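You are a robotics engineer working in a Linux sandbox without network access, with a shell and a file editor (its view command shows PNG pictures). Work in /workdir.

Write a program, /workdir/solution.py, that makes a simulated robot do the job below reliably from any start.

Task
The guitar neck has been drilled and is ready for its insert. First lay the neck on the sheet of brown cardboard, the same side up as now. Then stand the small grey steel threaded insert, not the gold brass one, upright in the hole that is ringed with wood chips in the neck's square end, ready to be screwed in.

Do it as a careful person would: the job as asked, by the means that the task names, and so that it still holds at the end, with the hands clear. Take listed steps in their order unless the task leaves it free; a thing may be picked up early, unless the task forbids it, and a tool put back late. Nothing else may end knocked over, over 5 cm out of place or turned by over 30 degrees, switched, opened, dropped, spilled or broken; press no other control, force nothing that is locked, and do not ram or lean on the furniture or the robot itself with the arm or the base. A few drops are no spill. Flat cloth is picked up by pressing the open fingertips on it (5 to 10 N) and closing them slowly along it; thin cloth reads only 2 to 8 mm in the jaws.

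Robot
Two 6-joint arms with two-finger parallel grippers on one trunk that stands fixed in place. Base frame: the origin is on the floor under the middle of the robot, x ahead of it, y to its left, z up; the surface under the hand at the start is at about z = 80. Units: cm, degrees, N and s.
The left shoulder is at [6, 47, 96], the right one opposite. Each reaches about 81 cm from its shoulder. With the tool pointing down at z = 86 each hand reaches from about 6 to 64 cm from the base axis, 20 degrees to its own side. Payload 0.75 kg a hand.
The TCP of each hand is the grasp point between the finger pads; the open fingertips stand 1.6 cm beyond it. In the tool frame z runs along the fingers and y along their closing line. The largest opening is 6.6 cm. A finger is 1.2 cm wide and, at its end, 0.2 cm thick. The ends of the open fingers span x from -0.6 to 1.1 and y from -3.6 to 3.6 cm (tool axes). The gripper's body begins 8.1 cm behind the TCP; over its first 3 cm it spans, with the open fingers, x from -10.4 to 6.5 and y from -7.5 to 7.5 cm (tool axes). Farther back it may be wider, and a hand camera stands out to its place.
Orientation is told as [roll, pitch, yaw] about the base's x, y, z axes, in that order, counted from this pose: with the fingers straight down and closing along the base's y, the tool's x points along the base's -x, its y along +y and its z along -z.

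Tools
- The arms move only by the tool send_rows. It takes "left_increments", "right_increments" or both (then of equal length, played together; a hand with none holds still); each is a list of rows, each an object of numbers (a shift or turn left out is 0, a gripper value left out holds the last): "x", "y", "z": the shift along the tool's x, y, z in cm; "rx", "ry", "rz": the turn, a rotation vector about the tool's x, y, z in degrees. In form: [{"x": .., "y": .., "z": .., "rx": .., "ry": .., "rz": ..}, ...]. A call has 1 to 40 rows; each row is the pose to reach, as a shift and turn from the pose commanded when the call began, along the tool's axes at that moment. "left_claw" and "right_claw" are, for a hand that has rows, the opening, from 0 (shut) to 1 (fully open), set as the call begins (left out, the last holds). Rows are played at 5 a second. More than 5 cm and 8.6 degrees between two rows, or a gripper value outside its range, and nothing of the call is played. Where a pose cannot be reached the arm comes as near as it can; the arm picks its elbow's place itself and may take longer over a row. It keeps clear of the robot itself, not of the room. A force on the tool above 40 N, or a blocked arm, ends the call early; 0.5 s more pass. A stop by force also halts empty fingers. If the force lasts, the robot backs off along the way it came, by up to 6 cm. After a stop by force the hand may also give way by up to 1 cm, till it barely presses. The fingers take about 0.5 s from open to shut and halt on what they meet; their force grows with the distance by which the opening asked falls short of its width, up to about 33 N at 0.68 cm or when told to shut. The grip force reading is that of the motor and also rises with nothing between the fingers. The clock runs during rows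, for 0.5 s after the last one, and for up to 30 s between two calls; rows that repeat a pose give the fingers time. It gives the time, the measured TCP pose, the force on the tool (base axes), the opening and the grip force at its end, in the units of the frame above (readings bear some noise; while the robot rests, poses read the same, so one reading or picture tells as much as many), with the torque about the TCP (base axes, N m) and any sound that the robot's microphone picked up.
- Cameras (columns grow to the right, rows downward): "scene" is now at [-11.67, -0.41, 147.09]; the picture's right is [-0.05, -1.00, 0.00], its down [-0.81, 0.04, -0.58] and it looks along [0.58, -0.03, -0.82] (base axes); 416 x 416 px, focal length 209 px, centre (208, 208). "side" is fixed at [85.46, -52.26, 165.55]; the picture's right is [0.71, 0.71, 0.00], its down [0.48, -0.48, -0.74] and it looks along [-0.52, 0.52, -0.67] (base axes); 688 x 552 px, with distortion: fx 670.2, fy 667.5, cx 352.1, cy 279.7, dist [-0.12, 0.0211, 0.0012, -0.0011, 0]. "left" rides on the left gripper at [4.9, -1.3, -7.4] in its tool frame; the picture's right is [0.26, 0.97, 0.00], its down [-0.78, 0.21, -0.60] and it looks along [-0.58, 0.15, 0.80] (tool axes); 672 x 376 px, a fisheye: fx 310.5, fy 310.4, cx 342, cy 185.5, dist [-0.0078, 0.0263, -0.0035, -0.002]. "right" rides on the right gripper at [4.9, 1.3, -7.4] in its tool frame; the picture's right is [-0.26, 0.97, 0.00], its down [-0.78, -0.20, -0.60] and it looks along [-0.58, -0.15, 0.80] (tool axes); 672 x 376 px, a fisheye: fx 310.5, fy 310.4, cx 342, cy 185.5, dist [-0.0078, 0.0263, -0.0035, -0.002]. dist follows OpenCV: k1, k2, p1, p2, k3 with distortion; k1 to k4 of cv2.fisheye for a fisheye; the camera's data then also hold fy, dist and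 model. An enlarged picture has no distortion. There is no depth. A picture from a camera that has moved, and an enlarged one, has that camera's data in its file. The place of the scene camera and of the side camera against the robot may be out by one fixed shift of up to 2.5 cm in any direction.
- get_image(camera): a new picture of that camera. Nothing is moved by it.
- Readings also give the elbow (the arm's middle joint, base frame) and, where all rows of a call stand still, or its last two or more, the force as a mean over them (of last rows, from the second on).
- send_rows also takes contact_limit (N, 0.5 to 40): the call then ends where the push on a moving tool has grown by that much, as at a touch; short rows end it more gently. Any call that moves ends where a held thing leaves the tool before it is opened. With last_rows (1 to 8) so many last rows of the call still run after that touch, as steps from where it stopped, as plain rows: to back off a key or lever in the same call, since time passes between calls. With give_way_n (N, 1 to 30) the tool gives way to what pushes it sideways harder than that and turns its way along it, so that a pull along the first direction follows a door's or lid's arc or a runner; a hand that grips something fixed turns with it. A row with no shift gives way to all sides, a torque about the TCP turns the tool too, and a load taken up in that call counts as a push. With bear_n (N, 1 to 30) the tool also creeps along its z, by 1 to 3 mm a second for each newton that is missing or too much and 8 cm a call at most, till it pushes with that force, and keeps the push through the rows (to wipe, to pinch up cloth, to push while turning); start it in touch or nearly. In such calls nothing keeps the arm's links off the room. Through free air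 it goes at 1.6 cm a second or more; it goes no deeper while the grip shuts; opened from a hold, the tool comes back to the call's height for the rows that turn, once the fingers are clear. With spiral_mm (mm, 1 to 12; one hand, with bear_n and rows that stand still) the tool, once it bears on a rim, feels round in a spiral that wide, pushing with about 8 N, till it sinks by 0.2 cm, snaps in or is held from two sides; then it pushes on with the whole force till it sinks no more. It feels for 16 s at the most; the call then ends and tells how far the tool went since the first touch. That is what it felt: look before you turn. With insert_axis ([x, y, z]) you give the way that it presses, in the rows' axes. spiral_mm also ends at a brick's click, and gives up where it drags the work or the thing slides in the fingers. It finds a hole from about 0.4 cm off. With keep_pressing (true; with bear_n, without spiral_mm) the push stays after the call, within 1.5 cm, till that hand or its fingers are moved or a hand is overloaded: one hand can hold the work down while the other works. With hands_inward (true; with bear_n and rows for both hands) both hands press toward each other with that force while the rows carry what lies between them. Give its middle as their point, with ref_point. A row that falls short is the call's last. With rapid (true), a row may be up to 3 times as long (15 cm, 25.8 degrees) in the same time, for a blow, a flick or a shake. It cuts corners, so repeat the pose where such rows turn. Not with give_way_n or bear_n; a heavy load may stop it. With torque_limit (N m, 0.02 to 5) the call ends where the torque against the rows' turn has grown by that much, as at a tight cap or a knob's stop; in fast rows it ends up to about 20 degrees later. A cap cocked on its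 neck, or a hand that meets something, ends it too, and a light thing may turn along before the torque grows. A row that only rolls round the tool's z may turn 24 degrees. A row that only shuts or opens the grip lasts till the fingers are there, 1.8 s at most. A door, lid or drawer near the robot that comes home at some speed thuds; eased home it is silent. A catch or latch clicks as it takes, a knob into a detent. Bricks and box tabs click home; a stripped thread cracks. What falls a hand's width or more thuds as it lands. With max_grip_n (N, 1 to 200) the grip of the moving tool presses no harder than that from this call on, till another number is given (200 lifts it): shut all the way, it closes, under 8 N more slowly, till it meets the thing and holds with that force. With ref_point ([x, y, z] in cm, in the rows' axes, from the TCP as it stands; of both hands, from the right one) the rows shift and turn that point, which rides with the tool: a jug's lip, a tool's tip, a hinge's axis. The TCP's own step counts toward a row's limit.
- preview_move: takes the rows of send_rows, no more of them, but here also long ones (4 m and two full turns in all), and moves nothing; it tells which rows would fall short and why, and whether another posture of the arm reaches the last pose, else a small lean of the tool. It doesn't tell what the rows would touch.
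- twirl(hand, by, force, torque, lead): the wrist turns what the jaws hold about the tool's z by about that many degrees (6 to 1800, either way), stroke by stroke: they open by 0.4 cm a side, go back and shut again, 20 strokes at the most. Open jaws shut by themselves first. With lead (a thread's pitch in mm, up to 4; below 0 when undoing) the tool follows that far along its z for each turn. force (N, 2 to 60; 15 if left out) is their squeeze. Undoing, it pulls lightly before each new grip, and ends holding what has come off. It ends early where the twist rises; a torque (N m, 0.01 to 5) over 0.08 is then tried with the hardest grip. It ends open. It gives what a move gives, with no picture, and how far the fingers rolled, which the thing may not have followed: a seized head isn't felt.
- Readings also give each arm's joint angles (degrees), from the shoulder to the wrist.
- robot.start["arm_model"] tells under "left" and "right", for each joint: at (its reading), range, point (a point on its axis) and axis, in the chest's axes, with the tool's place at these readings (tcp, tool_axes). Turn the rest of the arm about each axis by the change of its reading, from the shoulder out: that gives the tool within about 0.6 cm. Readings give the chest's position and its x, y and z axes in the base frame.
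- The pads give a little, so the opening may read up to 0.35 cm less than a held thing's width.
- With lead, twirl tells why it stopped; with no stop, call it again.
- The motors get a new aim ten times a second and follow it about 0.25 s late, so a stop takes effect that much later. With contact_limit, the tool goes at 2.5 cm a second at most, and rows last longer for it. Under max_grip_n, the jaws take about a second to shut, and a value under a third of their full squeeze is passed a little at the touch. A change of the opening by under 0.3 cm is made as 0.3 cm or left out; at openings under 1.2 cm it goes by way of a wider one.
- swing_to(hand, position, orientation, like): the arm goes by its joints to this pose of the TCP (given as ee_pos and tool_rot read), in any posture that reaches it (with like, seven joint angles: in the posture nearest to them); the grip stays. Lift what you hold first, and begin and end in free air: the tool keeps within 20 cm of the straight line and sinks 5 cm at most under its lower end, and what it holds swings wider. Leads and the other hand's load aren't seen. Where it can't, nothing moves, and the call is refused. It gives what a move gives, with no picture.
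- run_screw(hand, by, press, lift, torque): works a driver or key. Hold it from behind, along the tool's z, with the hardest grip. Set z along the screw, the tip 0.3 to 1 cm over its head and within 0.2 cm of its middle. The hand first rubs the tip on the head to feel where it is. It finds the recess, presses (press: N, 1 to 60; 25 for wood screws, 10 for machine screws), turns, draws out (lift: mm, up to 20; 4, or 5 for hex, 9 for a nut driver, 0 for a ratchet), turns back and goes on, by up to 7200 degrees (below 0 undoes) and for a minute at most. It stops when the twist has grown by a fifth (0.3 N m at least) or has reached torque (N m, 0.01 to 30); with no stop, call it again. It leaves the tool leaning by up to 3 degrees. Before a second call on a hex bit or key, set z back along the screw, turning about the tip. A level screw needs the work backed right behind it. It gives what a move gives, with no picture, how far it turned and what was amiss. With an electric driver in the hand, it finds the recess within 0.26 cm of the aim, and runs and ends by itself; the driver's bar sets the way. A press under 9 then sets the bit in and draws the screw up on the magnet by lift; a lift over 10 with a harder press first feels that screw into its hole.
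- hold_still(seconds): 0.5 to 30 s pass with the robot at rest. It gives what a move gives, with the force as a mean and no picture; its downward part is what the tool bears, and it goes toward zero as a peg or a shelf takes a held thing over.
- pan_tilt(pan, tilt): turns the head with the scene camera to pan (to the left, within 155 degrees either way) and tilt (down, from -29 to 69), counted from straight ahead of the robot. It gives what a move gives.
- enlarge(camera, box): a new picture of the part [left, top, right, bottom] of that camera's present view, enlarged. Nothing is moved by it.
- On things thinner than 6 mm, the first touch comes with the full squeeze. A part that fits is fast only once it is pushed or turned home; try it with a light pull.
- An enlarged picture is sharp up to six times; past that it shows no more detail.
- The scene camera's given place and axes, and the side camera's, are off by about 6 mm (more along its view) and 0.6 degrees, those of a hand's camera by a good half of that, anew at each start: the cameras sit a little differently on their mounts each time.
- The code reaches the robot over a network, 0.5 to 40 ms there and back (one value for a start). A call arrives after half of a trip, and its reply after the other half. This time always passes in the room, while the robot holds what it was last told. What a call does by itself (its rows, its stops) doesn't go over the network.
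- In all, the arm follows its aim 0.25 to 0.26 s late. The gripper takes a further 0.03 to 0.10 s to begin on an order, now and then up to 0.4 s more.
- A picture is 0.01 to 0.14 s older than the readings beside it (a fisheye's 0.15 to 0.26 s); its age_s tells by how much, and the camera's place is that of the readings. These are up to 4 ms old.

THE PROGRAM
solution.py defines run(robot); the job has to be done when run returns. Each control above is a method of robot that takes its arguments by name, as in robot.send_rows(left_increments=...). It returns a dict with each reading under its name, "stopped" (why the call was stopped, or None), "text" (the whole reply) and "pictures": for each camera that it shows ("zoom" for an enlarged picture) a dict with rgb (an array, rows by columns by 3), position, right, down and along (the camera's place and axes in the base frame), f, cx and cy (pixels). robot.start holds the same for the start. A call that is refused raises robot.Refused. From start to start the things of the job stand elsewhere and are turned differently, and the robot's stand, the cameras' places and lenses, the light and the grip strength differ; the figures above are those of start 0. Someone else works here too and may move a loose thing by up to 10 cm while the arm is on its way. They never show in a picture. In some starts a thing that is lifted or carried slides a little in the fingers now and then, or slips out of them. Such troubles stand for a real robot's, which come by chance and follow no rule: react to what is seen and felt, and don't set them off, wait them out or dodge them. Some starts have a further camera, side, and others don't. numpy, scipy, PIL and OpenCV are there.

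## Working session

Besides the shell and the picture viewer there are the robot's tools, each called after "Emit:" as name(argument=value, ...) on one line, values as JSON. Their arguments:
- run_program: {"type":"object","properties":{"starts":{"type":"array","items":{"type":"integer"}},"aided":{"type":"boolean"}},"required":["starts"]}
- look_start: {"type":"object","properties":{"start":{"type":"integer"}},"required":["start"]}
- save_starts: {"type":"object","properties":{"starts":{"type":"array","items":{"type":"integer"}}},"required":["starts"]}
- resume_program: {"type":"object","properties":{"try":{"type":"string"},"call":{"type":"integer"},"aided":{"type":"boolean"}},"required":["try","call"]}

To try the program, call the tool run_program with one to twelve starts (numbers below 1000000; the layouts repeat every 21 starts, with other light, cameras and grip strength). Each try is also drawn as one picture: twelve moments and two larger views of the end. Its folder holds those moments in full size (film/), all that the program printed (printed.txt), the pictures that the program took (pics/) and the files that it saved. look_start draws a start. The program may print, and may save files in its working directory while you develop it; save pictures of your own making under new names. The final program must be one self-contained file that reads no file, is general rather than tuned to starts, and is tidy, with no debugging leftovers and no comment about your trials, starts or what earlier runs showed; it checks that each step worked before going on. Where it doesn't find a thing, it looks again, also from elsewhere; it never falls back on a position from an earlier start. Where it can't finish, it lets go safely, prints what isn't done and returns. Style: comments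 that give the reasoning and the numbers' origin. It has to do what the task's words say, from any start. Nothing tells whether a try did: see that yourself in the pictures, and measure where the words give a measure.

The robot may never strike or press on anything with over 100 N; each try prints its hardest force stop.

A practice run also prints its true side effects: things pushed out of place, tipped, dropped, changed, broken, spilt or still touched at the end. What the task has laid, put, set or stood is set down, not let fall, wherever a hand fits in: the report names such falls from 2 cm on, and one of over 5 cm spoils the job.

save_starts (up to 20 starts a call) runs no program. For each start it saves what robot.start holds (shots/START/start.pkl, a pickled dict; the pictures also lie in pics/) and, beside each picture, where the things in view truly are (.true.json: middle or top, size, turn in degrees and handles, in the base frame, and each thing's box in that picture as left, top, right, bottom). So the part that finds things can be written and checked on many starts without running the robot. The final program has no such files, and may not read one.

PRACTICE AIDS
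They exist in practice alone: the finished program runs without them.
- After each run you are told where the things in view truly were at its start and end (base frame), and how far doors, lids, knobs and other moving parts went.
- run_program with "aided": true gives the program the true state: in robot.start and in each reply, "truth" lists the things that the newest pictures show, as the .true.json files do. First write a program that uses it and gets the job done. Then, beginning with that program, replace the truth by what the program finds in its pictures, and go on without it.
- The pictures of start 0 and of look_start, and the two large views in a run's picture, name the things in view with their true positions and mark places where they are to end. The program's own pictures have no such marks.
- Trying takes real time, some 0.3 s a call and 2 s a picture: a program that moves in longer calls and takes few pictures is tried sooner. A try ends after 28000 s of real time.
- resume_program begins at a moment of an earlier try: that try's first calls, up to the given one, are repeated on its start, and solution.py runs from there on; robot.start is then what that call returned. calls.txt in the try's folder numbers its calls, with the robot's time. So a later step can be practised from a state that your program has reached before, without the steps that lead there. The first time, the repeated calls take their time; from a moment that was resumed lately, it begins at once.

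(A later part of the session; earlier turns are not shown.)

Emit:
resume_program(try="051_start270", call=65)

```text
start 270: the program ran to its end; ended at 396 s after 206 calls; force stops 0; side effects: none; picture: runs/054_start270/film.png
truly, at the start (base frame, cm): guitar neck middle [32.8, 24.7, 81.3], turned 83.0 degrees; cardboard sheet middle [61.4, 6.2, 80.2], turned -91.0 degrees; steel threaded insert middle [70.6, 15.0, 81.0], turned -91.0 degrees; neck heel hole top [29.7, -1.5, 80.9], turned 83.0 degrees; black neck bolt middle [35.0, 65.0, 83.6], turned -90.0 degrees; brass threaded insert middle [70.4, 5.0, 81.0], turned -91.0 degrees; mahogany trial block middle [35.0, 65.0, 81.4], turned -90.0 degrees
truly, at the end (base frame, cm): guitar neck middle [57.3, 12.2, 81.7], turned 76.0 degrees; cardboard sheet middle [60.6, 6.2, 80.2], turned -92.0 degrees; steel threaded insert middle [50.9, -13.4, 83.7], turned -120.0 degrees; neck heel hole top [50.9, -13.4, 81.3], turned 76.0 degrees; black neck bolt middle [35.0, 65.0, 83.6], turned -90.0 degrees; mahogany trial block middle [35.0, 65.0, 81.4], turned -90.0 degrees; plywood board middle [62.6, -55.1, 97.8], turned -90.0 degrees; drill press switch middle [56.7, -54.3, 133.2], turned to -25.0 degrees (shut -25.0, open 25.0); grip mat middle [63.5, -56.5, 97.2], its own corners [[50.2, -36.0, 97.2], [50.2, -76.1, 97.2], [71.0, -77.3, 97.2], [80.0, -36.0, 97.2]], 100% lying open; drill chuck middle [65.0, -55.0, 118.1], turned to 0.0 degrees (shut 0.0, open 360.0); long hex key middle [48.3, 70.0, 81.0], turned -90.0 degrees; drill press table middle [64.5, -55.6, 95.4], slid to 0.0 (shut 0.0, open 4.0); quill lock lever middle [63.9, -47.4, 128.0], turned to 70.0 degrees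 (shut 0.0, open 70.0); vise jaw middle [20.8, 83.0, 85.8], slid to 8.0 (shut 0.0, open 9.0); drill quill middle [65.0, -55.0, 128.9], slid to 0.0 (shut 0.0, open 6.0)
truly, parts that move: drill press switch turns from -25 (shut) to 25 (open) degrees: -25 at the start, -25 to -25 on the way, -25 at the end; drill chuck turns from 0 (shut) to 360 (open) degrees: 0 at the start, 0 to 0 on the way, 0 at the end; drill press table slides from 0 (shut) to 40 (open) mm: 0 at the start, 0 to 0 on the way, 0 at the end; quill lock lever turns from 0 (shut) to 70 (open) degrees: 70 at the start, 70 to 70 on the way, 70 at the end; vise jaw slides from 0 (shut) to 90 (open) mm: 80 at the start, 80 to 80 on the way, 80 at the end; drill quill slides from 0 (shut) to 60 (open) mm: 0 at the start, 0 to 0 on the way, 0 at the end; left bench drawer slides from 0 (shut) to 340 (open) mm: 0 at the start, 0 to 0 on the way, 0 at the end; right bench drawer slides from 0 (shut) to 340 (open) mm: 0 at the start, 0 to 0 on the way, 0 at the end
```

```bash
cd /workdir; ls runs | tail -5; cat runs/054_start270/log.txt | cut -c1-220 | head -150
```

```text
051_start269
051_start270
052_start270
053_start270
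054_start270
keys ['stopped', 'text', 'time_s', 'left_ee_pos', 'left_tool_rot', 'left_wrist_force', 'left_moment', 'left_opening', 'left_grasp_force', 'left_joint angles', 'left_elbow', 'right_ee_pos', 'right_tool_rot', 'right_wrist_
survey neck [ 49.61 -12.46] 83.79122431550213 sheet [60.7   8.83] 89.0 steel [75.24 10.05 80.4 ] [70.02  7.46 80.4 ] 1.01861645371851
grip [('left', 6.6, 0.1, array([ 26.78,  48.  , 107.94]))]
   left at [45.76 28.93 94.21] miss [ 0.   -0.16 -0.19] [-0.04 -0.09  0.03] F [-14.9, 6.2, -3.8] 6.6
left seat [0.49 0.05 0.01] 0.63
left locate 0.66 [0.06 0.58 0.06] [0.11 2.07 0.07]
grip [('right', 6.6, 0.1, array([ 26.59, -48.09, 107.97]))]
   right at [ 45.01 -11.02  94.38] miss [-0.04 -0.12 -0.02] [-0.21  0.08 -0.05] F [-20.6, -20.2, -7.1] 6.6
right seat [-0.17 -0.05  0.36] 0.63
right locate 0.51 [ 4.52  2.28 -1.63] [0.05 2.61 0.17]
direct 379.9276323772022 30.000000000000004
staged 77.40871010717566 left 56.0 [40.7  -3.17 80.  ]
   left at [62.08 29.93 90.36] miss [ 0.01  0.12 -0.04] [ 0.07 -0.05 -0.15] F [-23.8, 7.4, -1.5] 6.6
   right at [ 57.43 -15.11  90.37] miss [ 0.14 -0.   -0.03] [-0.11 -0.19  0.11] F [5.7, 3.9, 7.8] 6.6
   left at [62.01 29.73 81.83] miss [-0.06 -0.08 -0.07] [ 0.16 -0.07 -0.13] F [4.8, -1.2, 5.9] 6.6
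   right at [ 57.39 -15.18  81.93] miss [ 0.1  -0.07  0.03] [-0.11 -0.19  0.11] F [5.0, 3.7, 4.9] 6.6
   left at [62.37 29.65 80.46] miss [ 0.3  -0.16  0.96] [-0.4  -0.95  0.2 ] F [6.1, -2.5, 14.6] 6.6
   right at [ 57.54 -14.95  80.44] miss [0.25 0.16 0.94] [ 0.32 -0.84 -0.16] F [4.6, 1.5, 13.0] 6.6
   left at [54.73 29.77 80.54] miss [ 0.66 -0.04  1.04] [-0.49 -1.55  0.23] F [19.6, -5.7, -0.7] 6.6
   right at [ 50.02 -15.    80.59] miss [0.74 0.11 1.09] [ 0.96 -1.3  -0.84] F [18.7, 10.0, 1.0] 6.58
   left at [54.7  29.79 80.55] miss [-0.03  0.01  0.01] [ 0.03  0.1  -0.  ] F [-8.2, 3.2, -3.3] 6.6
   right at [ 50.03 -14.99  80.59] miss [0.01 0.01 0.  ] [ 0.06 -0.09  0.09] F [0.6, 0.6, -2.0] 6.6
   left at [54.68 29.74 83.62] miss [-0.02 -0.05  0.07] [0.03 0.1  0.1 ] F [-2.4, 1.0, -9.1] 6.6
   right at [ 49.99 -14.96  83.54] miss [-0.04  0.03 -0.05] [0.08 0.05 0.03] F [-2.3, -0.6, -9.3] 6.6
   left at [54.62 29.75 94.11] miss [-0.06  0.01  0.11] [-0.03 -0.1   0.  ] F [-2.0, -0.4, -8.6] 6.6
   right at [ 50.12 -14.85  94.02] miss [0.03 0.01 0.02] [-0.19  0.13 -0.11] F [-0.7, -2.2, -10.5] 6.6
survey neck [ 43.51 -12.24] 81.91525387224715 sheet [56.85  8.95] 89.5 steel [71.34 10.32 80.4 ] [66.15  7.64 80.4 ] 1.0012398424983981
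direct 312.8018032620176 29.999999999999993
staged 29.07320816930863 left 55.99999999999999 [36.85 -3.05 80.  ]
   left at [59.12 32.95 90.27] miss [ 0.06  0.02 -0.13] [-0.07  0.1   0.1 ] F [-18.6, 5.7, -1.5] 6.6
   right at [ 51.61 -14.89  90.36] miss [-0.03  0.12 -0.04] [-0.1   0.22  0.08] F [-16.9, -11.3, -1.6] 6.6
   left at [59.11 32.87 81.78] miss [ 0.05 -0.06 -0.12] [ 0.   -0.02 -0.07] F [4.9, -0.5, 5.7] 6.6
   right at [ 51.69 -14.92  81.93] miss [0.04 0.09 0.03] [-0.02  0.11  0.47] F [4.5, 4.2, 6.0] 6.6
   left at [59.33 32.75 80.47] miss [ 0.27 -0.18  0.97] [-0.21 -0.79 -0.27] F [3.5, -1.4, 15.1] 6.6
   right at [ 51.89 -14.81  80.45] miss [0.25 0.19 0.95] [ 0.48 -0.72  0.05] F [4.8, 3.1, 16.2] 6.6
   left at [51.77 32.79 80.55] miss [ 0.71 -0.14  1.05] [-0.42 -1.98 -0.14] F [10.3, -0.7, -0.7] 6.6
   right at [ 44.38 -14.86  80.54] miss [0.74 0.15 1.04] [ 1.01 -1.13 -0.65] F [16.7, 10.2, 0.6] 6.56
   left at [51.74 32.78 80.56] miss [-0.03 -0.01  0.01] [ 0.03  0.1  -0.  ] F [-6.3, 3.3, -1.9] 6.6
   right at [ 44.41 -14.87  80.55] miss [ 0.02 -0.01  0.01] [-0.08 -0.05 -0.03] F [0.2, -0.2, -1.5] 6.6
   left at [51.72 32.84 83.52] miss [-0.02  0.06 -0.04] [ 0.09 -0.02  0.13] F [-2.5, 1.1, -9.8] 6.6
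   right at [ 44.38 -14.87  83.53] miss [-0.02  0.   -0.02] [-0.05  0.07  0.11] F [-2.7, -1.2, -10.9] 6.6
   left at [51.77 32.81 94.  ] miss [ 0.04 -0.03 -0.  ] [-0.03 -0.1   0.  ] F [-0.7, 0.4, -8.7] 6.6
   right at [ 44.51 -14.84  93.95] miss [ 0.03 -0.05 -0.05] [-0.2   0.12 -0.11] F [-1.3, -0.7, -8.9] 6.6
survey neck [ 37.73 -12.03] 79.06512095881308 sheet [52.95  8.75] 88.5 steel [67.26  9.95 80.4 ] [62.04  7.37 80.4 ] 1.0012981865850281
plan 4.341754524299252 [ 43.92 -11.39] 76.5 [np.int64(10), np.int64(10)]
grip [('right', 6.6, 0.1, array([ 26.75, -45.26, 108.05])), ('left', 6.6, 0.1, array([ 26.83,  50.12, 107.95]))]
   right at [ 37.17 -14.99  89.98] miss [ 0.01 -0.01 -0.01] [-0.03  0.06 -0.11] F [-10.1, -10.3, -0.4] 6.6
   left at [45.08 25.69 89.88] miss [ 0.05 -0.08 -0.1 ] [ 0.11 -0.23  0.14] F [-12.7, 6.5, -0.7] 6.6
right locate 0.63 [-0.18 -0.18 -1.82] [ 0.   -0.07  0.04]
left locate 0.75 [ 0.03 -0.24  0.01] [-0.19 -0.05 -0.05]
   right at [ 37.2  -14.98  84.45] miss [ 0.04 -0.01  0.06] [ 0.2  -0.02 -0.09] F [3.0, 3.2, 6.8] 6.6
   left at [44.98 25.87 84.23] miss [-0.05  0.1  -0.16] [-0.12  0.29 -0.17] F [1.8, -1.9, 5.2] 6.6
chips [ 38.63 -11.58  82.7 ] 0.24485253 [ 38.33 -10.68  82.7 ] 0.27089956
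   right at [ 37.18 -14.95  80.57] miss [ 0.02  0.03 -0.02] [ 0.1  -0.   -0.09] F [0.1, -0.8, 4.4] 6.6
   left at [45.02 25.82 80.52] miss [-0.01  0.05 -0.07] [-0.14  0.19  0.14] F [2.1, 0.6, 5.6] 6.6
grip [('right', 5.53, 32.7, array([ 37.11, -14.95,  80.49])), ('left', 4.33, 33.4, array([45.05, 25.82, 80.47]))]
   right at [ 37.07 -15.03  83.68] miss [-0.09 -0.05 -0.31] [-0.24  0.36 -0.02] F [-2.0, -1.6, -12.2] 5.51
   left at [44.87 25.83 83.6 ] miss [-0.16  0.06 -0.39] [0.33 0.5  0.17] F [-2.6, 1.7, -12.4] 4.33
   right at [ 37.45 -14.87  84.1 ] miss [-0.01 -0.03  0.05] [-0.09  0.04  0.05] F [-3.2, -3.0, -9.8] 5.51
   left at [45.3  25.96 84.01] miss [-0.12  0.08 -0.09] [0.18 0.23 0.15] F [-3.6, 0.7, -11.1] 4.33
   right at [ 37.75 -14.67  83.69] miss [-0.13 -0.05 -0.17] [-0.26  0.29 -0.03] F [-13.6, -9.9, -2.2] 5.51
   left at [45.86 26.13 83.68] miss [-0.12  0.05 -0.29] [0.19 0.33 0.02] F [-15.4, 6.0, -1.6] 4.33
   right at [ 38.56 -14.52  83.72] miss [-0.11 -0.1  -0.2 ] [-0.27  0.31  0.01] F [-13.9, -10.6, -1.9] 5.51
   left at [46.87 26.2  83.68] miss [-0.13 -0.04 -0.35] [0.19 0.33 0.05] F [-17.1, 7.4, -3.5] 4.33
   right at [ 40.71 -14.4   83.81] miss [-0.09 -0.08 -0.15] [-0.3   0.4  -0.09] F [-11.8, -7.7, 0.4] 5.51
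   left at [49.65 26.22 83.81] miss [-0.11  0.02 -0.29] [0.31 0.4  0.13] F [-17.8, 6.9, -2.5] 4.33
   right at [ 43.24 -14.4   83.69] miss [ 0.02 -0.09 -0.26] [-0.34  0.38  0.02] F [-14.8, -10.7, 0.1] 5.51
   left at [52.76 26.05 83.68] miss [-0.15  0.   -0.41] [0.29 0.3  0.37] F [-21.1, 7.5, -4.3] 4.33
   right at [ 43.16 -14.2   80.55] miss [-0.06  0.1  -0.14] [-0.16  0.21  0.29] F [3.2, 2.1, 4.0] 5.51
   left at [52.9  26.16 80.48] miss [-0.01  0.11 -0.21] [0.37 0.18 0.19] F [-1.5, -0.1, 6.2] 4.33
   right at [ 43.14 -14.24  80.48] miss [-0.02 -0.03 -0.07] [-0.02 -0.1  -0.02] F [-3.1, -2.1, -3.9] 5.51
   left at [52.9  26.14 80.5 ] miss [ 0.   -0.01  0.02] [ 0.19 -0.05 -0.  ] F [0.7, 0.5, -1.2] 4.33
grip [('right', 6.6, 0.0, array([ 43.2 , -14.25,  80.52])), ('left', 6.6, 0.0, array([52.97, 26.13, 80.49]))]
   right at [ 43.28 -14.26  84.96] miss [ 0.08 -0.01 -0.04] [-0.09  0.01  0.1 ] F [-3.3, -3.1, -9.7] 6.6
   left at [53.02 26.19 85.16] miss [0.06 0.06 0.16] [ 0.05 -0.21 -0.07] F [-1.8, 1.1, -8.2] 6.6
   left at [53.1  26.2  94.24] miss [0.07 0.01 0.24] [ 0.07 -0.12  0.02] F [-3.5, 1.0, -8.3] 6.6
   right at [ 43.45 -14.31  94.15] miss [ 0.06 -0.13  0.15] [ 0.04 -0.33  0.24] F [-2.3, -1.0, -9.6] 6.6
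survey neck [ 44.07 -11.33] 76.92955811238676 sheet [52.9   8.77] 89.0 steel [67.27  9.96 80.4 ] [62.05  7.38 80.4 ] 1.0008853777437758
direct 242.06417961639195 30.000000000000004
staged 6.702326438049022 left 52.0 [40.4  -0.23 80.4 ]
grip [('left', 2.99, 0.0, array([ 26.67,  50.01, 107.85]))]
   left at [66.4  10.3  89.83] miss [-0.13 -0.11 -0.23] [-0.06  0.21  0.04] F [-20.7, 13.8, 2.2] 2.99
   left at [67.46  9.83 84.86] miss [-0.08  0.04 -0.19] [ 0.41  0.16 -0.11] F [-22.3, 14.0, 4.0] 2.99
socket [ 0.48 -0.39 -0.22] [0.27 0.12] 0.77 0
   left at [67.52  9.93 82.45] miss [-0.02  0.14 -0.2 ] [ 0.37 -0.02  0.15] F [-21.5, 15.5, 5.4] 2.99
socket [-0.13  0.04  0.06] [-0.09 -0.07] 0.72 0
   left at [67.41  9.66 81.51] miss [-0.13 -0.13 -0.24] [ 0.08  0.32 -0.24] F [3.2, -3.0, 4.0] 2.99
   left at [67.49  9.79 80.93] miss [-0.05 -0.   -0.13] [-0.02  0.03  0.04] F [-2.0, 1.8, 6.5] 2.99
   left at [67.5   9.8  80.94] miss [0.01 0.01 0.01] [ 0.21 -0.13  0.12] F [8.9, -5.5, -1.5] 2.99
grip [('left', 1.1, 18.0, array([67.49,  9.79, 80.94]))]
held [0.59 0.   0.11] 0.0
   left at [67.44  9.8  84.85] miss [-0.05  0.01 -0.18] [0.1  0.17 0.1 ] F [-2.2, 1.3, -8.6] 1.1
   left at [40.37 -0.48 85.  ] miss [-0.06  0.03 -0.04] [ 0.36 -0.06 -0.09] F [10.6, -11.6, -7.9] 1.1
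   left at [40.45 -0.42 82.11] miss [ 0.02  0.09 -0.23] [0.41 0.07 0.11] F [0.5, -0.8, 5.7] 1.1
held [0.59 0.   0.11] 0.4187310662851726
   left at [40.6  -0.46 81.35] miss [ 0.12  0.12 -0.18] [ 0.23 -0.13  0.15] F [-10.7, 10.8, 6.1] 1.1
   left at [40.36 -0.55 80.78] miss [-0.07 -0.04 -0.06] [ 0.03 -0.15 -0.15] F [-0.7, 0.5, 7.1] 1.1
   left at [40.39 -0.57 80.77] miss [-0.04 -0.07  0.23] [-0.18 -0.05 -0.11] F [-0.1, -0.5, 8.2] 1.1
   left at [40.39 -0.57 80.77] miss [0. 0. 0.] [0. 0. 0.] F [-1.8, 2.6, -1.2] 1.1
grip [('left', 3.01, 0.1, array([40.38, -0.57, 80.78]))]
   left at [40.83 -0.88 83.53] miss [ 0.08  0.04 -0.09] [ 0.22 -0.16  0.04] F [4.5, -5.6, -8.2] 3.01
   left at [40.76 -0.85 93.97] miss [-0.06  0.03 -0.03] [-0.07 -0.38 -0.13] F [-2.3, 1.2, -8.3] 3.01
survey neck [ 44.1  -11.34] 76.96430555952993 sheet [52.9   8.77] 89.0 steel [40.92 -0.42 80.4 ] [62.06  7.38 80.4 ] 1.0007118781133846
direct 0.8099999999999999 23.999999999999975
grip [('right', 2.99, 0.0, array([ 26.65, -45.33, 108.16]))]
   right at [40.48 -0.74 89.92] miss [-0.08 -0.04 -0.02] [-0.09 -0.11 -0.05] F [-10.0, -16.5, 0.0] 2.99
   right at [41.09 -0.31 84.94] miss [0.05 0.   0.  ] [-0.09 -0.27  0.2 ] F [2.5, 4.1, 6.5] 2.99
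socket [ 0.11  0.9  -0.24] [-0.9  -0.98] 0.68 0
   right at [41.05 -0.27 82.45] miss [ 0.01  0.04 -0.08] [-0.    0.1   0.11] F [3.3, 3.9, 5.2] 2.99
socket [-0.06  0.05  0.12] [0.36 0.25] 0.79 0
   right at [40.91 -0.42 81.34] miss [-0.13 -0.1  -0.3 ] [-0.28  0.08  0.08] F [-4.9, -9.6, 3.0] 2.99
socket [-0.21 -0.07 -0.19] [0.41 0.48] 0.79 0
   right at [40.82 -0.37 80.79] miss [0.   0.03 0.04] [-0.15  0.07  0.01] F [2.4, 3.8, 7.2] 2.99
   right at [40.82 -0.36 80.79] miss [ 0.    0.01 -0.  ] [-0.    0.01 -0.1 ] F [-0.9, -2.1, -3.0] 2.99
grip [('right', 1.1, 19.5, array([40.77, -0.33, 80.82]))]
socket [0.19 0.12 0.26] [-0.12  0.05] 0.83 0
held [ 0.08 -0.02  0.34] 0.13112036771664612
   right at [40.73 -0.35 85.58] miss [-0.04 -0.03 -0.07] [-0.06  0.07  0.11] F [-1.5, -1.7, -8.9] 1.1
   right at [ 44.11 -11.23  85.61] miss [ 0.07  0.14 -0.03] [0.06 0.01 0.03] F [13.9, 13.6, -4.2] 1.1
   right at [ 44.34 -11.17  85.62] miss [ 0.06 -0.02 -0.02] [-0.06 -0.29  0.16] F [-9.0, -9.4, 2.9] 1.1
socket [ 0.05  0.03 -0.02] [-0.37 -0.09] 0.75 0
held [ 0.04 -0.04  0.38] 0.37854823686741595
hole [ 43.92 -11.31  82.94] [-0.18  0.03 -0.16] 0.4
   right at [ 43.98 -11.16  84.91] miss [-0.    0.03 -0.1 ] [-0.41  0.06  0.2 ] F [5.4, 2.5, 5.9] 1.1
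socket [-0.04 -0.01 -0.02] [-0.11  0.14] 0.83 0
held [ 0.08 -0.02  0.38] 0.17444042081472205
hole [ 43.81 -11.37  82.93] [-0.11 -0.06 -0.01] 0.38
   right at [ 43.91 -11.26  85.33] miss [-0.06 -0.06 -0.08] [-0.02  0.33 -0.01] F [8.8, 9.7, -6.2] 1.1
socket [0.01 0.   0.05] [ 0.07 -0.2 ] 0.83 0
held [ 0.05 -0.02  0.34] 0.20939331729026853
hole [ 43.85 -11.34  82.96] [0.04 0.04 0.03] 0.4
   right at [ 43.82 -11.25  83.85] miss [ 0.    0.08 -0.13] [0.19 0.11 0.07] F [4.8, 2.5, 6.3] 1.1
down 0.7 [0.08 0.15 0.57]
   right at [ 43.79 -11.28  83.32] miss [ 0.04  0.15 -0.  ] [ 0.27 -0.09  0.01] F [4.4, 2.3, 7.4] 1.1
down 0.05 [0.05 0.13 0.05]
   right at [ 43.78 -11.2   84.49] miss [-0.01  0.08 -0.03] [ 0.06 -0.01 -0.01] F [-0.3, -1.5, -9.5] 1.1
   right at [ 44.01 -11.13  85.48] miss [0.03 0.05 0.01] [ 0.07 -0.15  0.04] F [0.0, 0.8, -9.0] 1.1
socket [ 0.   -0.01 -0.02] [-0.3  -0.27] 0.84 0
held [ 0.06 -0.03  0.35] 0.40164996518798646
hole [ 43.84 -11.33  83.07] [0.01 0.03 0.12] 0.47
   right at [ 43.89 -11.16  85.08] miss [-0.06  0.03 -0.04] [ 0.26  0.05 -0.04] F [1.2, 4.2, 7.2] 1.1
socket [ 0.02 -0.    0.01] [-0.02 -0.54] 0.83 0
held [ 0.05 -0.05  0.35] 0.5450132807448982
hole [ 43.8  -11.34  83.01] [-0.04 -0.01 -0.06] 0.47
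   right at [ 43.8  -11.43  83.95] miss [ 0.01 -0.08 -0.13] [-0.06 -0.02  0.25] F [3.7, 2.6, 6.8] 1.1
down 0.7 [ 0.08 -0.06  0.57]
   right at [ 43.77 -11.35  83.34] miss [ 0.06  0.04 -0.09] [-0.   -0.08  0.05] F [3.3, 3.7, 6.7] 1.12
down 0.05 [ 0.05  0.02 -0.04]
   right at [ 43.73 -11.37  83.31] miss [-0.04 -0.02 -0.03] [-0.08  0.08 -0.09] F [-6.5, -6.2, -3.2] 1.12
grip [('right', 3.03, 0.1, array([ 43.76, -11.41,  83.35]))]
```

```bash
cd /workdir; cat src/70_main.py; wc -l src/*.py
```

```text
# ---------------------------------------------------------------- the job

ROUNDS = 18                             # an untroubled job takes two or three


class Job:
    """What is done so far, as the latest look shows it."""

    def __init__(self, rig):
        self.rig = rig
        self.laid = False               # whether the neck lies on the sheet
        self.seated_at = None           # where on the neck the hand saw the insert stand
        self.steel = self.brass = None  # where the inserts were last seen
        self.sheet_home = None          # where the sheet belongs, while it is drawn nearer

    def done(self):
        return self.laid and self.seated_at is not None and self.sheet_home is None

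    def look(self):
        survey = self.rig.survey()
        tell(self.rig, 'survey')
        self.laid = survey.neck_on_sheet()
        if self.sheet_home and norm(survey.sheet.origin - self.sheet_home.origin) < 2:
            self.sheet_home = None
        if survey.brass is None:
            survey.brass = self.brass
        self.brass = survey.brass
        if survey.steel is not None:
            self.steel = survey.steel
            # The hand has seen it seated; the head, good to about 1, must find it nowhere else.
            if self.seated_at is not None:
                if norm(survey.neck.local(survey.steel) - self.seated_at) > 1.2:
                    self.seated_at = None
        return survey

    def step(self, survey):
        """Do the first thing that isn't done yet."""
        for hand in self.rig.hands:
            if hand.mount is None:
                calibrate(hand, survey)
        if not self.laid:
            survey.steel = self.steel   # a neck that hides it must still be laid clear of it
            lay_neck(self.rig, survey)
        elif self.seated_at is None:
            self.fetch_insert(survey)
        else:
            slide_sheet(self.rig, survey, self.sheet_home)

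    def fetch_insert(self, survey):
        if survey.steel is None:
            survey.steel = search_by_hand(self.rig, survey)
        cost, *route = plan_insert(self.rig, survey)
        sheet, home = survey.sheet, self.sheet_home or survey.sheet
        far_half = inside_sheet(sheet, survey.steel) > 0 and survey.steel[0] > sheet.origin[0]
        # The soft arms draw the sheet by 6 of the 8, and the bench has room for that twice.
        if cost > 10 and far_half and norm(sheet.origin - home.origin) < 9:
            self.sheet_home = home
            slide_sheet(self.rig, survey, Frame(sheet.origin - [8, 0], sheet.yaw))
        elif cost > 40:                 # the arm would be all but straight
            raise Trouble("no hand can reach the steel insert")
        else:
            self.seated_at = move_insert(self.rig, survey, *route)


def run(robot):
    """Look, do a step, and look again. Each step lets go by itself; each look parks the hands."""
    job = Job(Rig(robot))
    for rounds_left in range(ROUNDS, -1, -1):
        try:
            survey = job.look()
            if job.done():
                log('DONE')
                return
            if rounds_left:
                job.step(survey)
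        except Trouble as trouble:
            print(f"Looking again: {trouble}.")
            log('TROUBLE', trouble); tell(job.rig, 'trouble')
            job.rig.look_elsewhere()
    log('FAILED')
    if not job.laid:
        print("Not done: the neck does not lie on the cardboard.")
    if job.seated_at is None:
        print("Not done: the steel insert does not stand in the hole.")
    if job.sheet_home:
        print("Not done: the cardboard is not back in its place.")
  247 src/10_geo.py
  197 src/20_map.py
   93 src/30_reg.py
  161 src/35_tips.py
  393 src/40_arm.py
  177 src/50_neck.py
  393 src/60_insert.py
   88 src/70_main.py
   25 src/dbg.py
 1774 total
```

```bash
cd /workdir; cat src/60_insert.py
```

```text
# ---------------------------------------------------------------- step 2: the insert

PINCH_OPENING = 3.0                     # 0.9 of room on either side of the insert
PINCH_FORCE = 20                        # firm for a few grams of steel, and shut gently
SOCKET_FIT, HOLE_FIT = 0.55, 0.2        # true fits rate about 0.75 and 0.45, false ones 0.4 and 0.1
CLOSE_UP = 1.9                          # the radius that an enlarged picture shows in full detail
# The edges of the fingers at that opening, and the camera's lower corners, in tool axes.
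HULL = np.array([[x, side * y, TIP[2] - back] for back in np.arange(0, 8, 0.7) for side in (-1, 1)
                 for x in (-0.1 - 0.22 * back, 0.95 + 0.2 * back)
                 for y in (0.6, PINCH_OPENING / 2 + 0.2 + 0.42 * back)]
                + [[6.5, y, -8.1] for y in np.arange(-3.5, 3.6, 1)])


def on_neck(foot):
    return foot[2] > (SHEET_Z + NECK_TOP) / 2


def pinch_tip(foot, axes):
    """The pads' middle, 0.4 behind the tips, meets the insert 0.9 over its foot.

    That keeps the tips' lower corner 0.3 off the ground at any lean.
    """
    return foot + 0.9 * UP + 0.4 * axes[:, 2]


def pinch_cost(hand, survey, foot, axes):
    """How awkward a pinch is, in posture and in room for the fingers; over 10 it is doubtful."""
    tip = pinch_tip(foot, axes)
    span, points = hand.span(tip, axes), tip + (HULL - TIP) @ axes.T
    posture = 0.3 * over(span, EASY_SPAN) ** 2 + 10 * over(span, MAX_SPAN)
    posture += over(MIN_BEND, hand.bend(tip, axes))
    if on_neck(foot):                               # nothing else is as high
        return posture
    obstacles = [(outside_neck(survey.neck, points), NECK_TOP)]
    if survey.brass is not None:
        beside = norm(points[:, :2] - survey.brass[:2]) - INSERT_RADIUS
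        obstacles.append((beside, SHEET_Z + INSERT_HEIGHT))
    room = min(np.maximum(beside, points[:, 2] - top).min() for beside, top in obstacles)
    return posture + 14 * over(0.8, room)


def best_pinch(hand, survey, foot, lean, swerves):
    """The least awkward pinch at this lean: cost and axes. In line with the arm is best."""
    toward = heading(foot - hand.shoulder)
    choices = [(0.03 * abs(swerve), leaning(toward + swerve, lean)) for swerve in swerves]
    return cheapest((extra + pinch_cost(hand, survey, foot, axes), axes) for extra, axes in choices)


def direct_routes(survey, setter, hole):
    """Trips to the hole: cost, hand, its axes at either end, target. A lean of 18 sees best."""
    for lean in range(12, 31, 2):
        cost, first = best_pinch(setter, survey, survey.steel, lean, range(-90, 91, 15))
        more, last = best_pinch(setter, survey, hole, lean, [0])
        yield cost + more + 0.06 * abs(lean - 18), setter, first, last, hole


def staged_routes(rig, survey, setter, hole):
    """Trips with either hand to level places from which the setter can take the insert on."""
    sheet, steel = survey.sheet, survey.steel
    spots = (sheet.origin + grid((-26, -33), (15, 33.1), 1.5)).reshape(-1, 2)
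    spots = spots[(np.abs(inside_sheet(sheet, spots)) > 2) & (outside_neck(survey.neck, spots) > 3)]
    spots = at_height(spots, surface_z(sheet, spots))
    onward = np.array([min(best_pinch(setter, survey, spot, lean, [0])[0] + 0.1 * (lean - 20)
                           for lean in (20, 28)) for spot in spots])
    # Short ways are better, and the sheet is better than the bench in front of it.
    onward += 0.08 * norm(spots - steel) + 0.04 * norm(spots - hole) + 2 * (spots[:, 2] < SHEET_Z)
    # The hand swerves to the same side at both ends, or its wrist would straighten on the way.
    for hand, side in itertools.product(rig.hands, (-1, 1)):
        pinches = {lean: best_pinch(hand, survey, steel, lean, side * np.arange(0, 91, 15))
                   for lean in range(12, 57, 2)}
        lean = min(pinches, key=lambda lean: pinches[lean][0] + 0.12 * lean)
        cost, first = pinches[lean]
        for i in np.argsort(onward)[:400]:
            more, last = best_pinch(hand, survey, spots[i], lean, side * np.array([0, 30, 45]))
            yield cost + more + onward[i] + 0.03 * lean, hand, first, last, spots[i]


def plan_insert(rig, survey):
    """The best trip: its cost, the hand, its axes at either end, and where the insert goes.

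    The insert stays upright only if the hand leans alike at both ends, and from more than
    about 30 degrees the chips hide the hole. One that needs more is first fetched nearer.
    """
    hole = at_height(survey.neck.origin, NECK_TOP)
    setter = min(rig.hands, key=lambda hand: norm(hole - hand.shoulder))
    best = cheapest(direct_routes(survey, setter, hole))
    log('direct', best[0], np.degrees(np.arccos(-best[2][2, 2])))
    if best[0] > 3.5:                               # about what a second trip costs
        routes = [best] if best[0] < 10 else []
        best = cheapest([*routes, *staged_routes(rig, survey, setter, hole)])
        log('staged', best[0], best[1].name, np.degrees(np.arccos(-best[2][2, 2])), best[4])
    return best


def see_insert(hand, foot, axis, reach, view=None):
    """The foot and the axis of the insert that is within reach of here."""
    top = foot + INSERT_HEIGHT * axis
    view = view or hand.close_look(top, max(CLOSE_UP, reach + 0.8))
    if unit(view.pos - top) @ axis < 0.2:           # past 78 degrees its top is too thin to fit
        return foot, axis
    for tilt in (0, 5, -5, 15, -15, 30, -30):       # in the jaws it can only tip about their line
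        tipped = turn(tilt * hand.axes[:, 1]) @ axis
        found, found_axis, rating = find_socket(view, top, reach, tipped)
        log('socket', found - top, np.degrees(found_axis[:2]), round(float(rating), 2), tilt)
        dump('socket', view, top, reach, tipped, found, found_axis, rating)
        if rating > SOCKET_FIT:
            return found - INSERT_HEIGHT * found_axis, found_axis
    raise Trouble("the steel insert is not where it was expected")


class Pinch:
    """The insert in one hand's fingers."""

    def __init__(self, hand, survey):
        self.hand, self.rig, self.survey = hand, hand.rig, survey
        self.foot = self.axis = None                # in tool axes, from the fingertips

    def holding(self):
        """Whether the opening is the insert's width, less the 0.1 that the pads give."""
        return abs(self.hand.read("opening") - (2 * INSERT_RADIUS - 0.1)) < 0.25

    def held(self):
        tip, axes = self.hand.pose()
        return tip + axes @ self.foot, axes @ self.axis

    def measure(self, view=None):
        """See how the insert sits in the fingers, where it may slide at any time."""
        foot, axis = see_insert(self.hand, *self.held(), 0.7, view)
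        tip, axes = self.hand.pose()
        self.foot, self.axis = (foot - tip) @ axes, axis @ axes
        log('held', self.foot, tilt_of(axis))
        return foot, axis

    def pose_for(self, foot, axes=None):
        axes = self.hand.axes if axes is None else axes
        return foot - axes @ self.foot, axes

    def take(self, foot, axes):
        """Come down on an insert that stands upright, looking on the way."""
        hand, tip = self.hand, pinch_tip(foot, axes)
        hand.grip(PINCH_OPENING)
        hand.rise(tip[2] + 9)
        hand.move(tip + 9 * UP - 1.5 * at_height(axes[:, 2], 0.0), axes, step=4)
        for height, reach in ((4, 2.2), (1.6, 0.7)):
            hand.move(tip + height * UP, step=1.2)
            found, axis = see_insert(hand, foot, UP, reach)
            if tilt_of(axis) > 12:                  # twice what the hand's readings may be off
                raise Trouble("the steel insert does not stand upright")
            # It is a landmark for this posture, and a plumb line unless it perches on the hole.
            perched = on_neck(foot) and tilt_of(axis) > 4
            hand.true_up(found, foot, np.eye(3) if perched else tipping(axis).T)
        hand.move(tip + 0.7 * UP, step=0.3)
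        self.close(*see_insert(hand, foot, UP, 0.7))

    def close(self, foot, axis):
        hand = self.hand
        hand.move(pinch_tip(foot, hand.axes), step=0.3)
        self.rig.relax([hand])
        hand.grip(0, PINCH_FORCE)
        if not self.holding():
            raise Trouble("the fingers missed the steel insert")
        tip, axes = hand.pose()
        self.foot, self.axis = (foot - tip) @ axes * [1, 0, 1], axis @ axes     # the jaws centre it
        self.measure()

    def carry(self, foot, axes):
        """Only 1.4 over what is on the way, so that it has little to fall."""
        hand, survey, start = self.hand, self.survey, self.held()[0]
        line, floor = np.linspace(start, foot, 60), SHEET_Z
        if outside_neck(survey.neck, line).min() < 3.5:
            floor = NECK_TOP
        elif survey.brass is not None and norm(line[:, :2] - survey.brass[:2]).min() < 4:
            floor = SHEET_Z + INSERT_HEIGHT
        height = max(floor + 1.4, foot[2])
        hand.move(*self.pose_for(at_height(start, height)), step=0.5)
        swing = axes @ hand.axes.T
        hand.move(*self.pose_for(at_height(foot, height), axes), step=1.5)
        # What the readings are off by comes from the arm's joints, and turns with the arm.
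        hand.twist = swing @ hand.twist @ swing.T
        if height > foot[2] + 0.3:
            hand.move(*self.pose_for(foot, axes), step=0.5)

    def straighten(self):
        """Where the insert has tipped in the jaws, tip the hand the other way."""
        foot, axis = self.held()
        if tilt_of(axis) > 2.5:
            self.hand.move(*self.pose_for(foot, tipping(axis).T @ self.hand.pose()[1]))

    def above(self, place, height):
        """Go to a height on the way down to a place, and tell by how much that was missed.

        The way slants a little toward the arm, so that the elbow keeps folding: a joint that
        stops or turns back sticks in its friction, and the hand ends 0.1 to 0.3 aside.
        """
        ahead = unit(at_height(place - self.hand.shoulder, 0.0))
        goal = place + height * UP + 0.15 * max(height, 0) * ahead
        self.hand.move(*self.pose_for(goal), step=0.25)
        return self.held()[0] - goal

    def lower(self, place):
        """Down in short steps till the ground holds the insert back."""
        for height in (0.6, -0.1, -0.4, -0.8):
            if self.above(place, height)[2] > 0.13 and height < 0:
                break

    def set_down(self, place):
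        insist(lambda: self.lower(place))
        self.let_go()

    def put_back(self, foot, axes):
        """After a trouble, take the insert back to where it stood; failing that, straight down."""
        if norm((self.held()[0] - foot)[:2]) > 1.5:
            with contextlib.suppress(Trouble):
                self.carry(foot + 1.4 * UP, axes)
        here, survey = self.held()[0], self.survey
        ground = NECK_TOP if outside_neck(survey.neck, here) < 0 else surface_z(survey.sheet, here)
        self.set_down(at_height(here, ground))

    def let_go(self):
        """Open, and see how the insert stands."""
        foot, _ = self.held()
        self.rig.release({self.hand: PINCH_OPENING})
        self.foot = self.axis = None
        return see_insert(self.hand, foot, UP, 0.7)

    def sight_hole(self, hole, reach):
        """The hole and the held insert in one picture, so that the camera's errors cancel."""
        foot, axis = self.held()
        view = self.hand.close_look((hole + foot + INSERT_HEIGHT * axis) / 2, 1.8 + reach)
        foot, axis = self.measure(view)
        ends = np.array([foot, foot + INSERT_HEIGHT * axis])
        found, shown = find_hole(view, view.relevel(hole, NECK_TOP), reach, ends)
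        dump('hole', view, hole, reach, found, shown, self.held()[0])
        log('hole', found, found - hole, round(float(shown), 2))
        return found if shown > HOLE_FIT else None

    def brush(self, hole, radius):
        """Sweep loose chips off the hole's rim with the insert's foot, just clear of the wood."""
        self.above(hole, 0.4)
        circle = hole + 0.4 * UP + ring(radius, 16)
        self.rig.follow({self.hand: [self.pose_for(spot) for spot in circle]})
        log('brush', self.held()[0] - hole); tell(self.rig, 'brush')

    def aim_at(self, hole, reach):
        """Sight the hole from higher and lower till two close looks agree within 0.1.

        From under 1.6 the insert hides the hole. While it isn't found, the search widens
        to what the map may be off by, and the chips are swept aside in growing circles.
        """
        expected, last, blanks = hole, None, 0
        for height in (2.2, 1.7, 2.1, 1.6, 2.5, 1.8, 2.5, 1.8, 2.2, 1.7):
            self.above(hole, height)
            found = self.sight_hole(hole, reach)
            if found is not None:
                if last is not None and norm((found - last)[:2]) < 0.1:
                    return (found + last) / 2
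                last = found if reach < 1 else None     # a wide look is too coarse to count
                hole, reach = found, 0.4
            elif last is None:
                blanks += 1
                if blanks in (2, 4, 6):
                    self.brush(hole, 0.15 * blanks)
                hole, reach = expected, 2.2
            self.straighten()
        raise Trouble("the hole is not to be seen")

    def seat(self, hole):
        """Steer the insert into the hole's mouth, and return where its foot stands.

        The mouth centres it from up to 0.15 off. It is brought just down to the wood and no
        farther: pressing would bend the wrist outward and drag the neck along. Friction ends
        each move some 0.07 off, so the descent is repeated till one ends near enough,
        allowing for the mean miss so far.
        """
        misses = [np.zeros(3)] * 2                  # so that the first few don't count in full
        for attempt in range(14):
            hole = self.aim_at(hole, 0.4 if attempt else 2.2)
            tell(self.rig, 'over')
            for height in (0.7, 0.05):
                misses.append(self.above(hole - at_height(np.mean(misses, 0), 0.0), height))
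                log('down', height, self.held()[0] - hole)
            miss = self.held()[0] - hole
            if norm(miss[:2]) < 0.09 + 0.005 * attempt and miss[2] < 0.25 + 0.03 * attempt:
                foot, axis = self.let_go()
                log('RESULT', foot - hole, tilt_of(axis)); tell(self.rig, 'open')
                # From 0.2 off it perches on the rim, about 7 degrees askew.
                if norm((foot - hole)[:2]) < 0.3 and tilt_of(axis) < 3:
                    return foot
                self.close(foot, axis)
            self.hand.move(*self.pose_for(self.held()[0] + 1.2 * UP), step=0.3)
        raise Trouble("the insert would not seat")


def move_insert(rig, survey, hand, first, last, target):
    """Take the steel insert to the hole, or first nearer. Once seated: its place on the neck."""
    for other in set(rig.hands) - {hand}:
        other.park()
    pinch, general = Pinch(hand, survey), (hand.twist, hand.offset)
    try:
        pinch.take(survey.steel, first)
        tell(rig, 'taken')
        if on_neck(target):
            pinch.carry(target + 2.2 * UP, last)
            return survey.neck.local(pinch.seat(target))
        pinch.carry(target + 1.4 * UP, last)
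        pinch.measure()
        pinch.straighten()
        pinch.set_down(target)
        return None
    except Trouble:
        log('TROUBLE in hand', hand.read('opening')); tell(rig, 'trouble')
        if pinch.foot is not None and pinch.holding():
            pinch.put_back(survey.steel, first)
        raise
    finally:
        hand.twist, hand.offset = general           # the insert was a landmark only for this trip
        if hand.shut:
            rig.release({hand: PINCH_OPENING})
        tip, axes = hand.pose()
        hand.move(tip + 3 * UP, axes, step=0.5)


def lookout(hand, spot):
    """The steepest pose in reach that shows a spot, 14 beyond the fingertips and clear of them."""
    for lean in range(0, 46, 5):
        axes = leaning(-15 * hand.side, lean)
        tip = spot - 14 * axes[:, 2]
        if hand.span(tip, axes) < EASY_SPAN + 2:
            return tip, axes
    return None


def search_by_hand(rig, survey):
    """Where the head doesn't see the steel insert, look from above: behind the neck, then wider."""
    line = survey.neck.world([[along, 0] for along in range(53)])
    for behind, hand in itertools.product((3, -7, 13), rig.hands):
        spot = line[np.argmin(np.abs(line[:, 1] - survey.sheet.origin[1] - 15 * hand.side))]
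        spot = at_height(spot + [behind, 0], SHEET_Z)
        pose = lookout(hand, spot)
        if pose is None:
            continue
        hand.grip(FULL_OPENING)
        hand.move(*pose, step=4)
        close = Survey([hand.locate(survey)])
        close.sheet, close.neck = survey.sheet, survey.neck
        for foot in close.find_inserts()[0]:
            log('candidate', foot)
            if norm(foot - spot) < 22:              # farther off, the socket is too small to fit
                with contextlib.suppress(Trouble):
                    see_insert(hand, foot, UP, 1.2)
                    return foot
        hand.park()
    raise Trouble("the steel insert is not to be seen")


# ---------------------------------------------------------------- the sheet, if it must come nearer

# An arm is a spring of about 11 N/cm at 50 from its shoulder, and stiffer nearer in. A press
# of 10 N with each hand holds the card better than the bench does, with the neck on it.
PRESS_RANGE, PRESS_DEPTH = 50, 0.9


def pressing_spot(hand, survey, shift):
    """A free spot on the hand's side of the sheet, in the pressing range halfway along."""
    # The ends are left out: the drill press's table overhangs the right one.
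    spots = survey.sheet.world(grid((-24, -14), (25, 15), 1).reshape(-1, 2))
    spots = spots[outside_neck(survey.neck, spots) > 5]
    for insert in (survey.steel, survey.brass):
        if insert is not None:
            spots = spots[norm(spots - insert[:2]) > 6]
    off_range = np.abs(norm(spots + shift / 2 - hand.shoulder[:2]) - PRESS_RANGE)
    return spots[np.argmin(off_range - 0.3 * hand.side * spots[:, 1])]


def slide_sheet(rig, survey, place):
    """Slide the sheet to a place, with all that is on it, under the fingertips of both hands."""
    sheet = survey.sheet
    spots = {hand: pressing_spot(hand, survey, place.origin - sheet.origin) for hand in rig.hands}

    def poses(frame, height):
        return {hand: (at_height(frame.world(sheet.local(spot)), SHEET_Z + height),
                       leaning(heading(spot - hand.shoulder[:2]), 15))
                for hand, spot in spots.items()}

    pressed, slid = poses(sheet, -PRESS_DEPTH), poses(place, -PRESS_DEPTH)
    rig.move(poses(sheet, 10), step=4)
    rig.move(poses(sheet, 1.5), step=1.2)
    rig.move(pressed, step=0.3)
    rig.follow(in_steps({hand: (pressed[hand], slid[hand]) for hand in rig.hands}, 0.4, 5))
    rig.relax(rig.hands)
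    rig.move({hand: (hand.tip() + 3 * UP, hand.axes) for hand in rig.hands}, step=0.5)
```

```bash
cd /workdir; sed -n '150,260p' runs/054_start270/log.txt | cut -c1-220; ls runs/054_start270 runs/054_start270/film; grep -E "^survey" runs/053_start270/log.txt | cut -c1-200
```

```text
grip [('right', 3.03, 0.1, array([ 43.76, -11.41,  83.35]))]
socket [ 0.05  0.16 -0.13] [0.97 0.31] 0.73 0
RESULT [ 0.08  0.17 -0.17] 1.0228862565077008
   right at [ 43.76 -10.49  86.15] miss [-0.01  0.02 -0.06] [-0.08  0.21 -0.04] F [-1.3, -0.9, -9.7] 3.03
   right at [ 43.77 -10.49  93.95] miss [ 0.01 -0.   -0.05] [-0.    0.01 -0.1 ] F [-0.7, -0.5, -9.3] 3.03
survey neck [ 44.02 -11.29] 76.82538284598736 sheet [52.9   8.77] 89.0 steel [ 44.06 -11.14  83.1 ] [62.06  7.36 80.4 ] 1.0071248729489197
   left at [46.32 30.85 90.32] miss [ 0.03 -0.03 -0.08] [0.08 0.03 0.18] F [-12.3, 6.5, -0.4] 3.01
   right at [ 51.49 -15.1   90.26] miss [ 0.01  0.11 -0.14] [ 0.06 -0.14  0.07] F [-17.8, -12.1, -2.8] 3.03
   left at [46.32 30.88 81.82] miss [ 0.04 -0.   -0.08] [ 0.12 -0.09 -0.39] F [4.1, -1.1, 5.5] 3.01
   right at [ 51.54 -15.21  81.97] miss [ 0.05 -0.    0.07] [ 0.01 -0.08  0.37] F [4.5, 3.7, 4.4] 3.03
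   left at [46.64 30.84 80.41] miss [ 0.35 -0.05  0.91] [-0.17 -0.84 -0.09] F [-4.5, 1.5, 21.6] 2.99
   right at [ 51.76 -15.06  80.42] miss [0.28 0.15 0.92] [ 0.31 -0.82  0.05] F [2.8, 1.2, 14.6] 3.01
   left at [54.27 30.72 80.45] miss [ 0.18 -0.23  0.95] [-0.53 -0.69  0.  ] F [-19.3, 5.5, 11.5] 2.99
   right at [ 59.38 -14.82  80.4 ] miss [0.1  0.33 0.9 ] [ 0.26 -0.58 -0.2 ] F [-25.3, -14.0, 8.3] 3.03
   left at [54.26 30.71 80.49] miss [-0.02 -0.01  0.04] [ 0.07  0.19 -0.  ] F [-8.8, 4.5, -2.6] 3.01
   right at [ 59.37 -14.81  80.41] miss [-0.01  0.    0.01] [0.08 0.05 0.13] F [9.4, 4.2, -0.4] 3.03
   left at [54.31 30.67 83.56] miss [ 0.05 -0.04  0.07] [ 0.16  0.15 -0.07] F [-2.1, 0.8, -8.8] 3.01
   right at [ 59.42 -14.78  83.37] miss [ 0.05  0.03 -0.04] [-0.14  0.03 -0.02] F [-3.0, -2.3, -8.4] 3.03
   left at [54.27 30.65 94.17] miss [-0.04 -0.02  0.17] [-0.   0.  -0.2] F [-2.1, 0.8, -8.5] 3.01
   right at [ 57.57 -15.88  94.04] miss [-0.03 -0.04  0.04] [-0.04  0.22 -0.06] F [-2.6, -2.0, -10.2] 3.03
survey neck [ 50.95 -11.21] 76.50918199080441 sheet [59.75  8.77] 88.5 steel [ 50.97 -11.01  83.1 ] [69.18  7.37 80.4 ] 0.9943213561329807
DONE
runs/054_start270:
calls.txt
dump.pkl
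film
film.png
log.pkl
log.txt
pics
printed.txt
solution.py

runs/054_start270/film:
00_110s.png
01_126s.png
02_152s.png
03_174s.png
04_194s.png
05_220s.png
06_247s.png
07_275s.png
08_307s.png
09_344s.png
10_364s.png
11_396s.png
survey neck [ 49.63 -12.46] 83.81341377240261 sheet [60.7   8.83] 89.0 steel [75.24 10.05 80.4 ] [70.02  7.45 80.4 ] 1.018691305519254
survey neck [ 44.56 -12.32] 82.42550244812301 sheet [56.21  8.82] 88.0 steel [70.79  9.72 80.4 ] [65.54  7.21 80.4 ] 1.0018330997555096
survey neck [ 39.43 -12.24] 81.58289059932612 sheet [51.69  8.57] 87.0 steel [65.98  9.44 80.4 ] [60.66  6.98 80.4 ] 1.001635803292172
survey neck [ 39.42 -12.24] 81.5720125030321 sheet [51.49  8.58] 87.0 steel [53.08 -0.43 80.4 ] [60.64  6.98 80.4 ] 1.0015444062283694
survey neck [ 39.48 -12.27] 81.66437042928415 sheet [51.45  8.79] 87.5 steel [ 39.53 -12.09  83.1 ] [60.63  6.96 80.4 ] 1.0026022644050763
survey neck [ 39.76 -12.45] 81.7385749174451 sheet [51.64  8.58] 87.5 steel [ 39.79 -12.22  83.1 ] [60.91  6.82 80.4 ] 1.0022187648941105
survey neck [ 40.78 -12.3 ] 81.70226845464354 sheet [52.84  8.52] 87.5 steel [ 40.78 -12.2   83.1 ] [61.98  6.9  80.4 ] 0.9990078896529541
survey neck [ 47.8  -12.08] 82.37765440549866 sheet [59.41  8.91] 88.0 steel [ 47.79 -11.97  83.1 ] [68.79  7.39 80.4 ] 0.9897107239599936
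```

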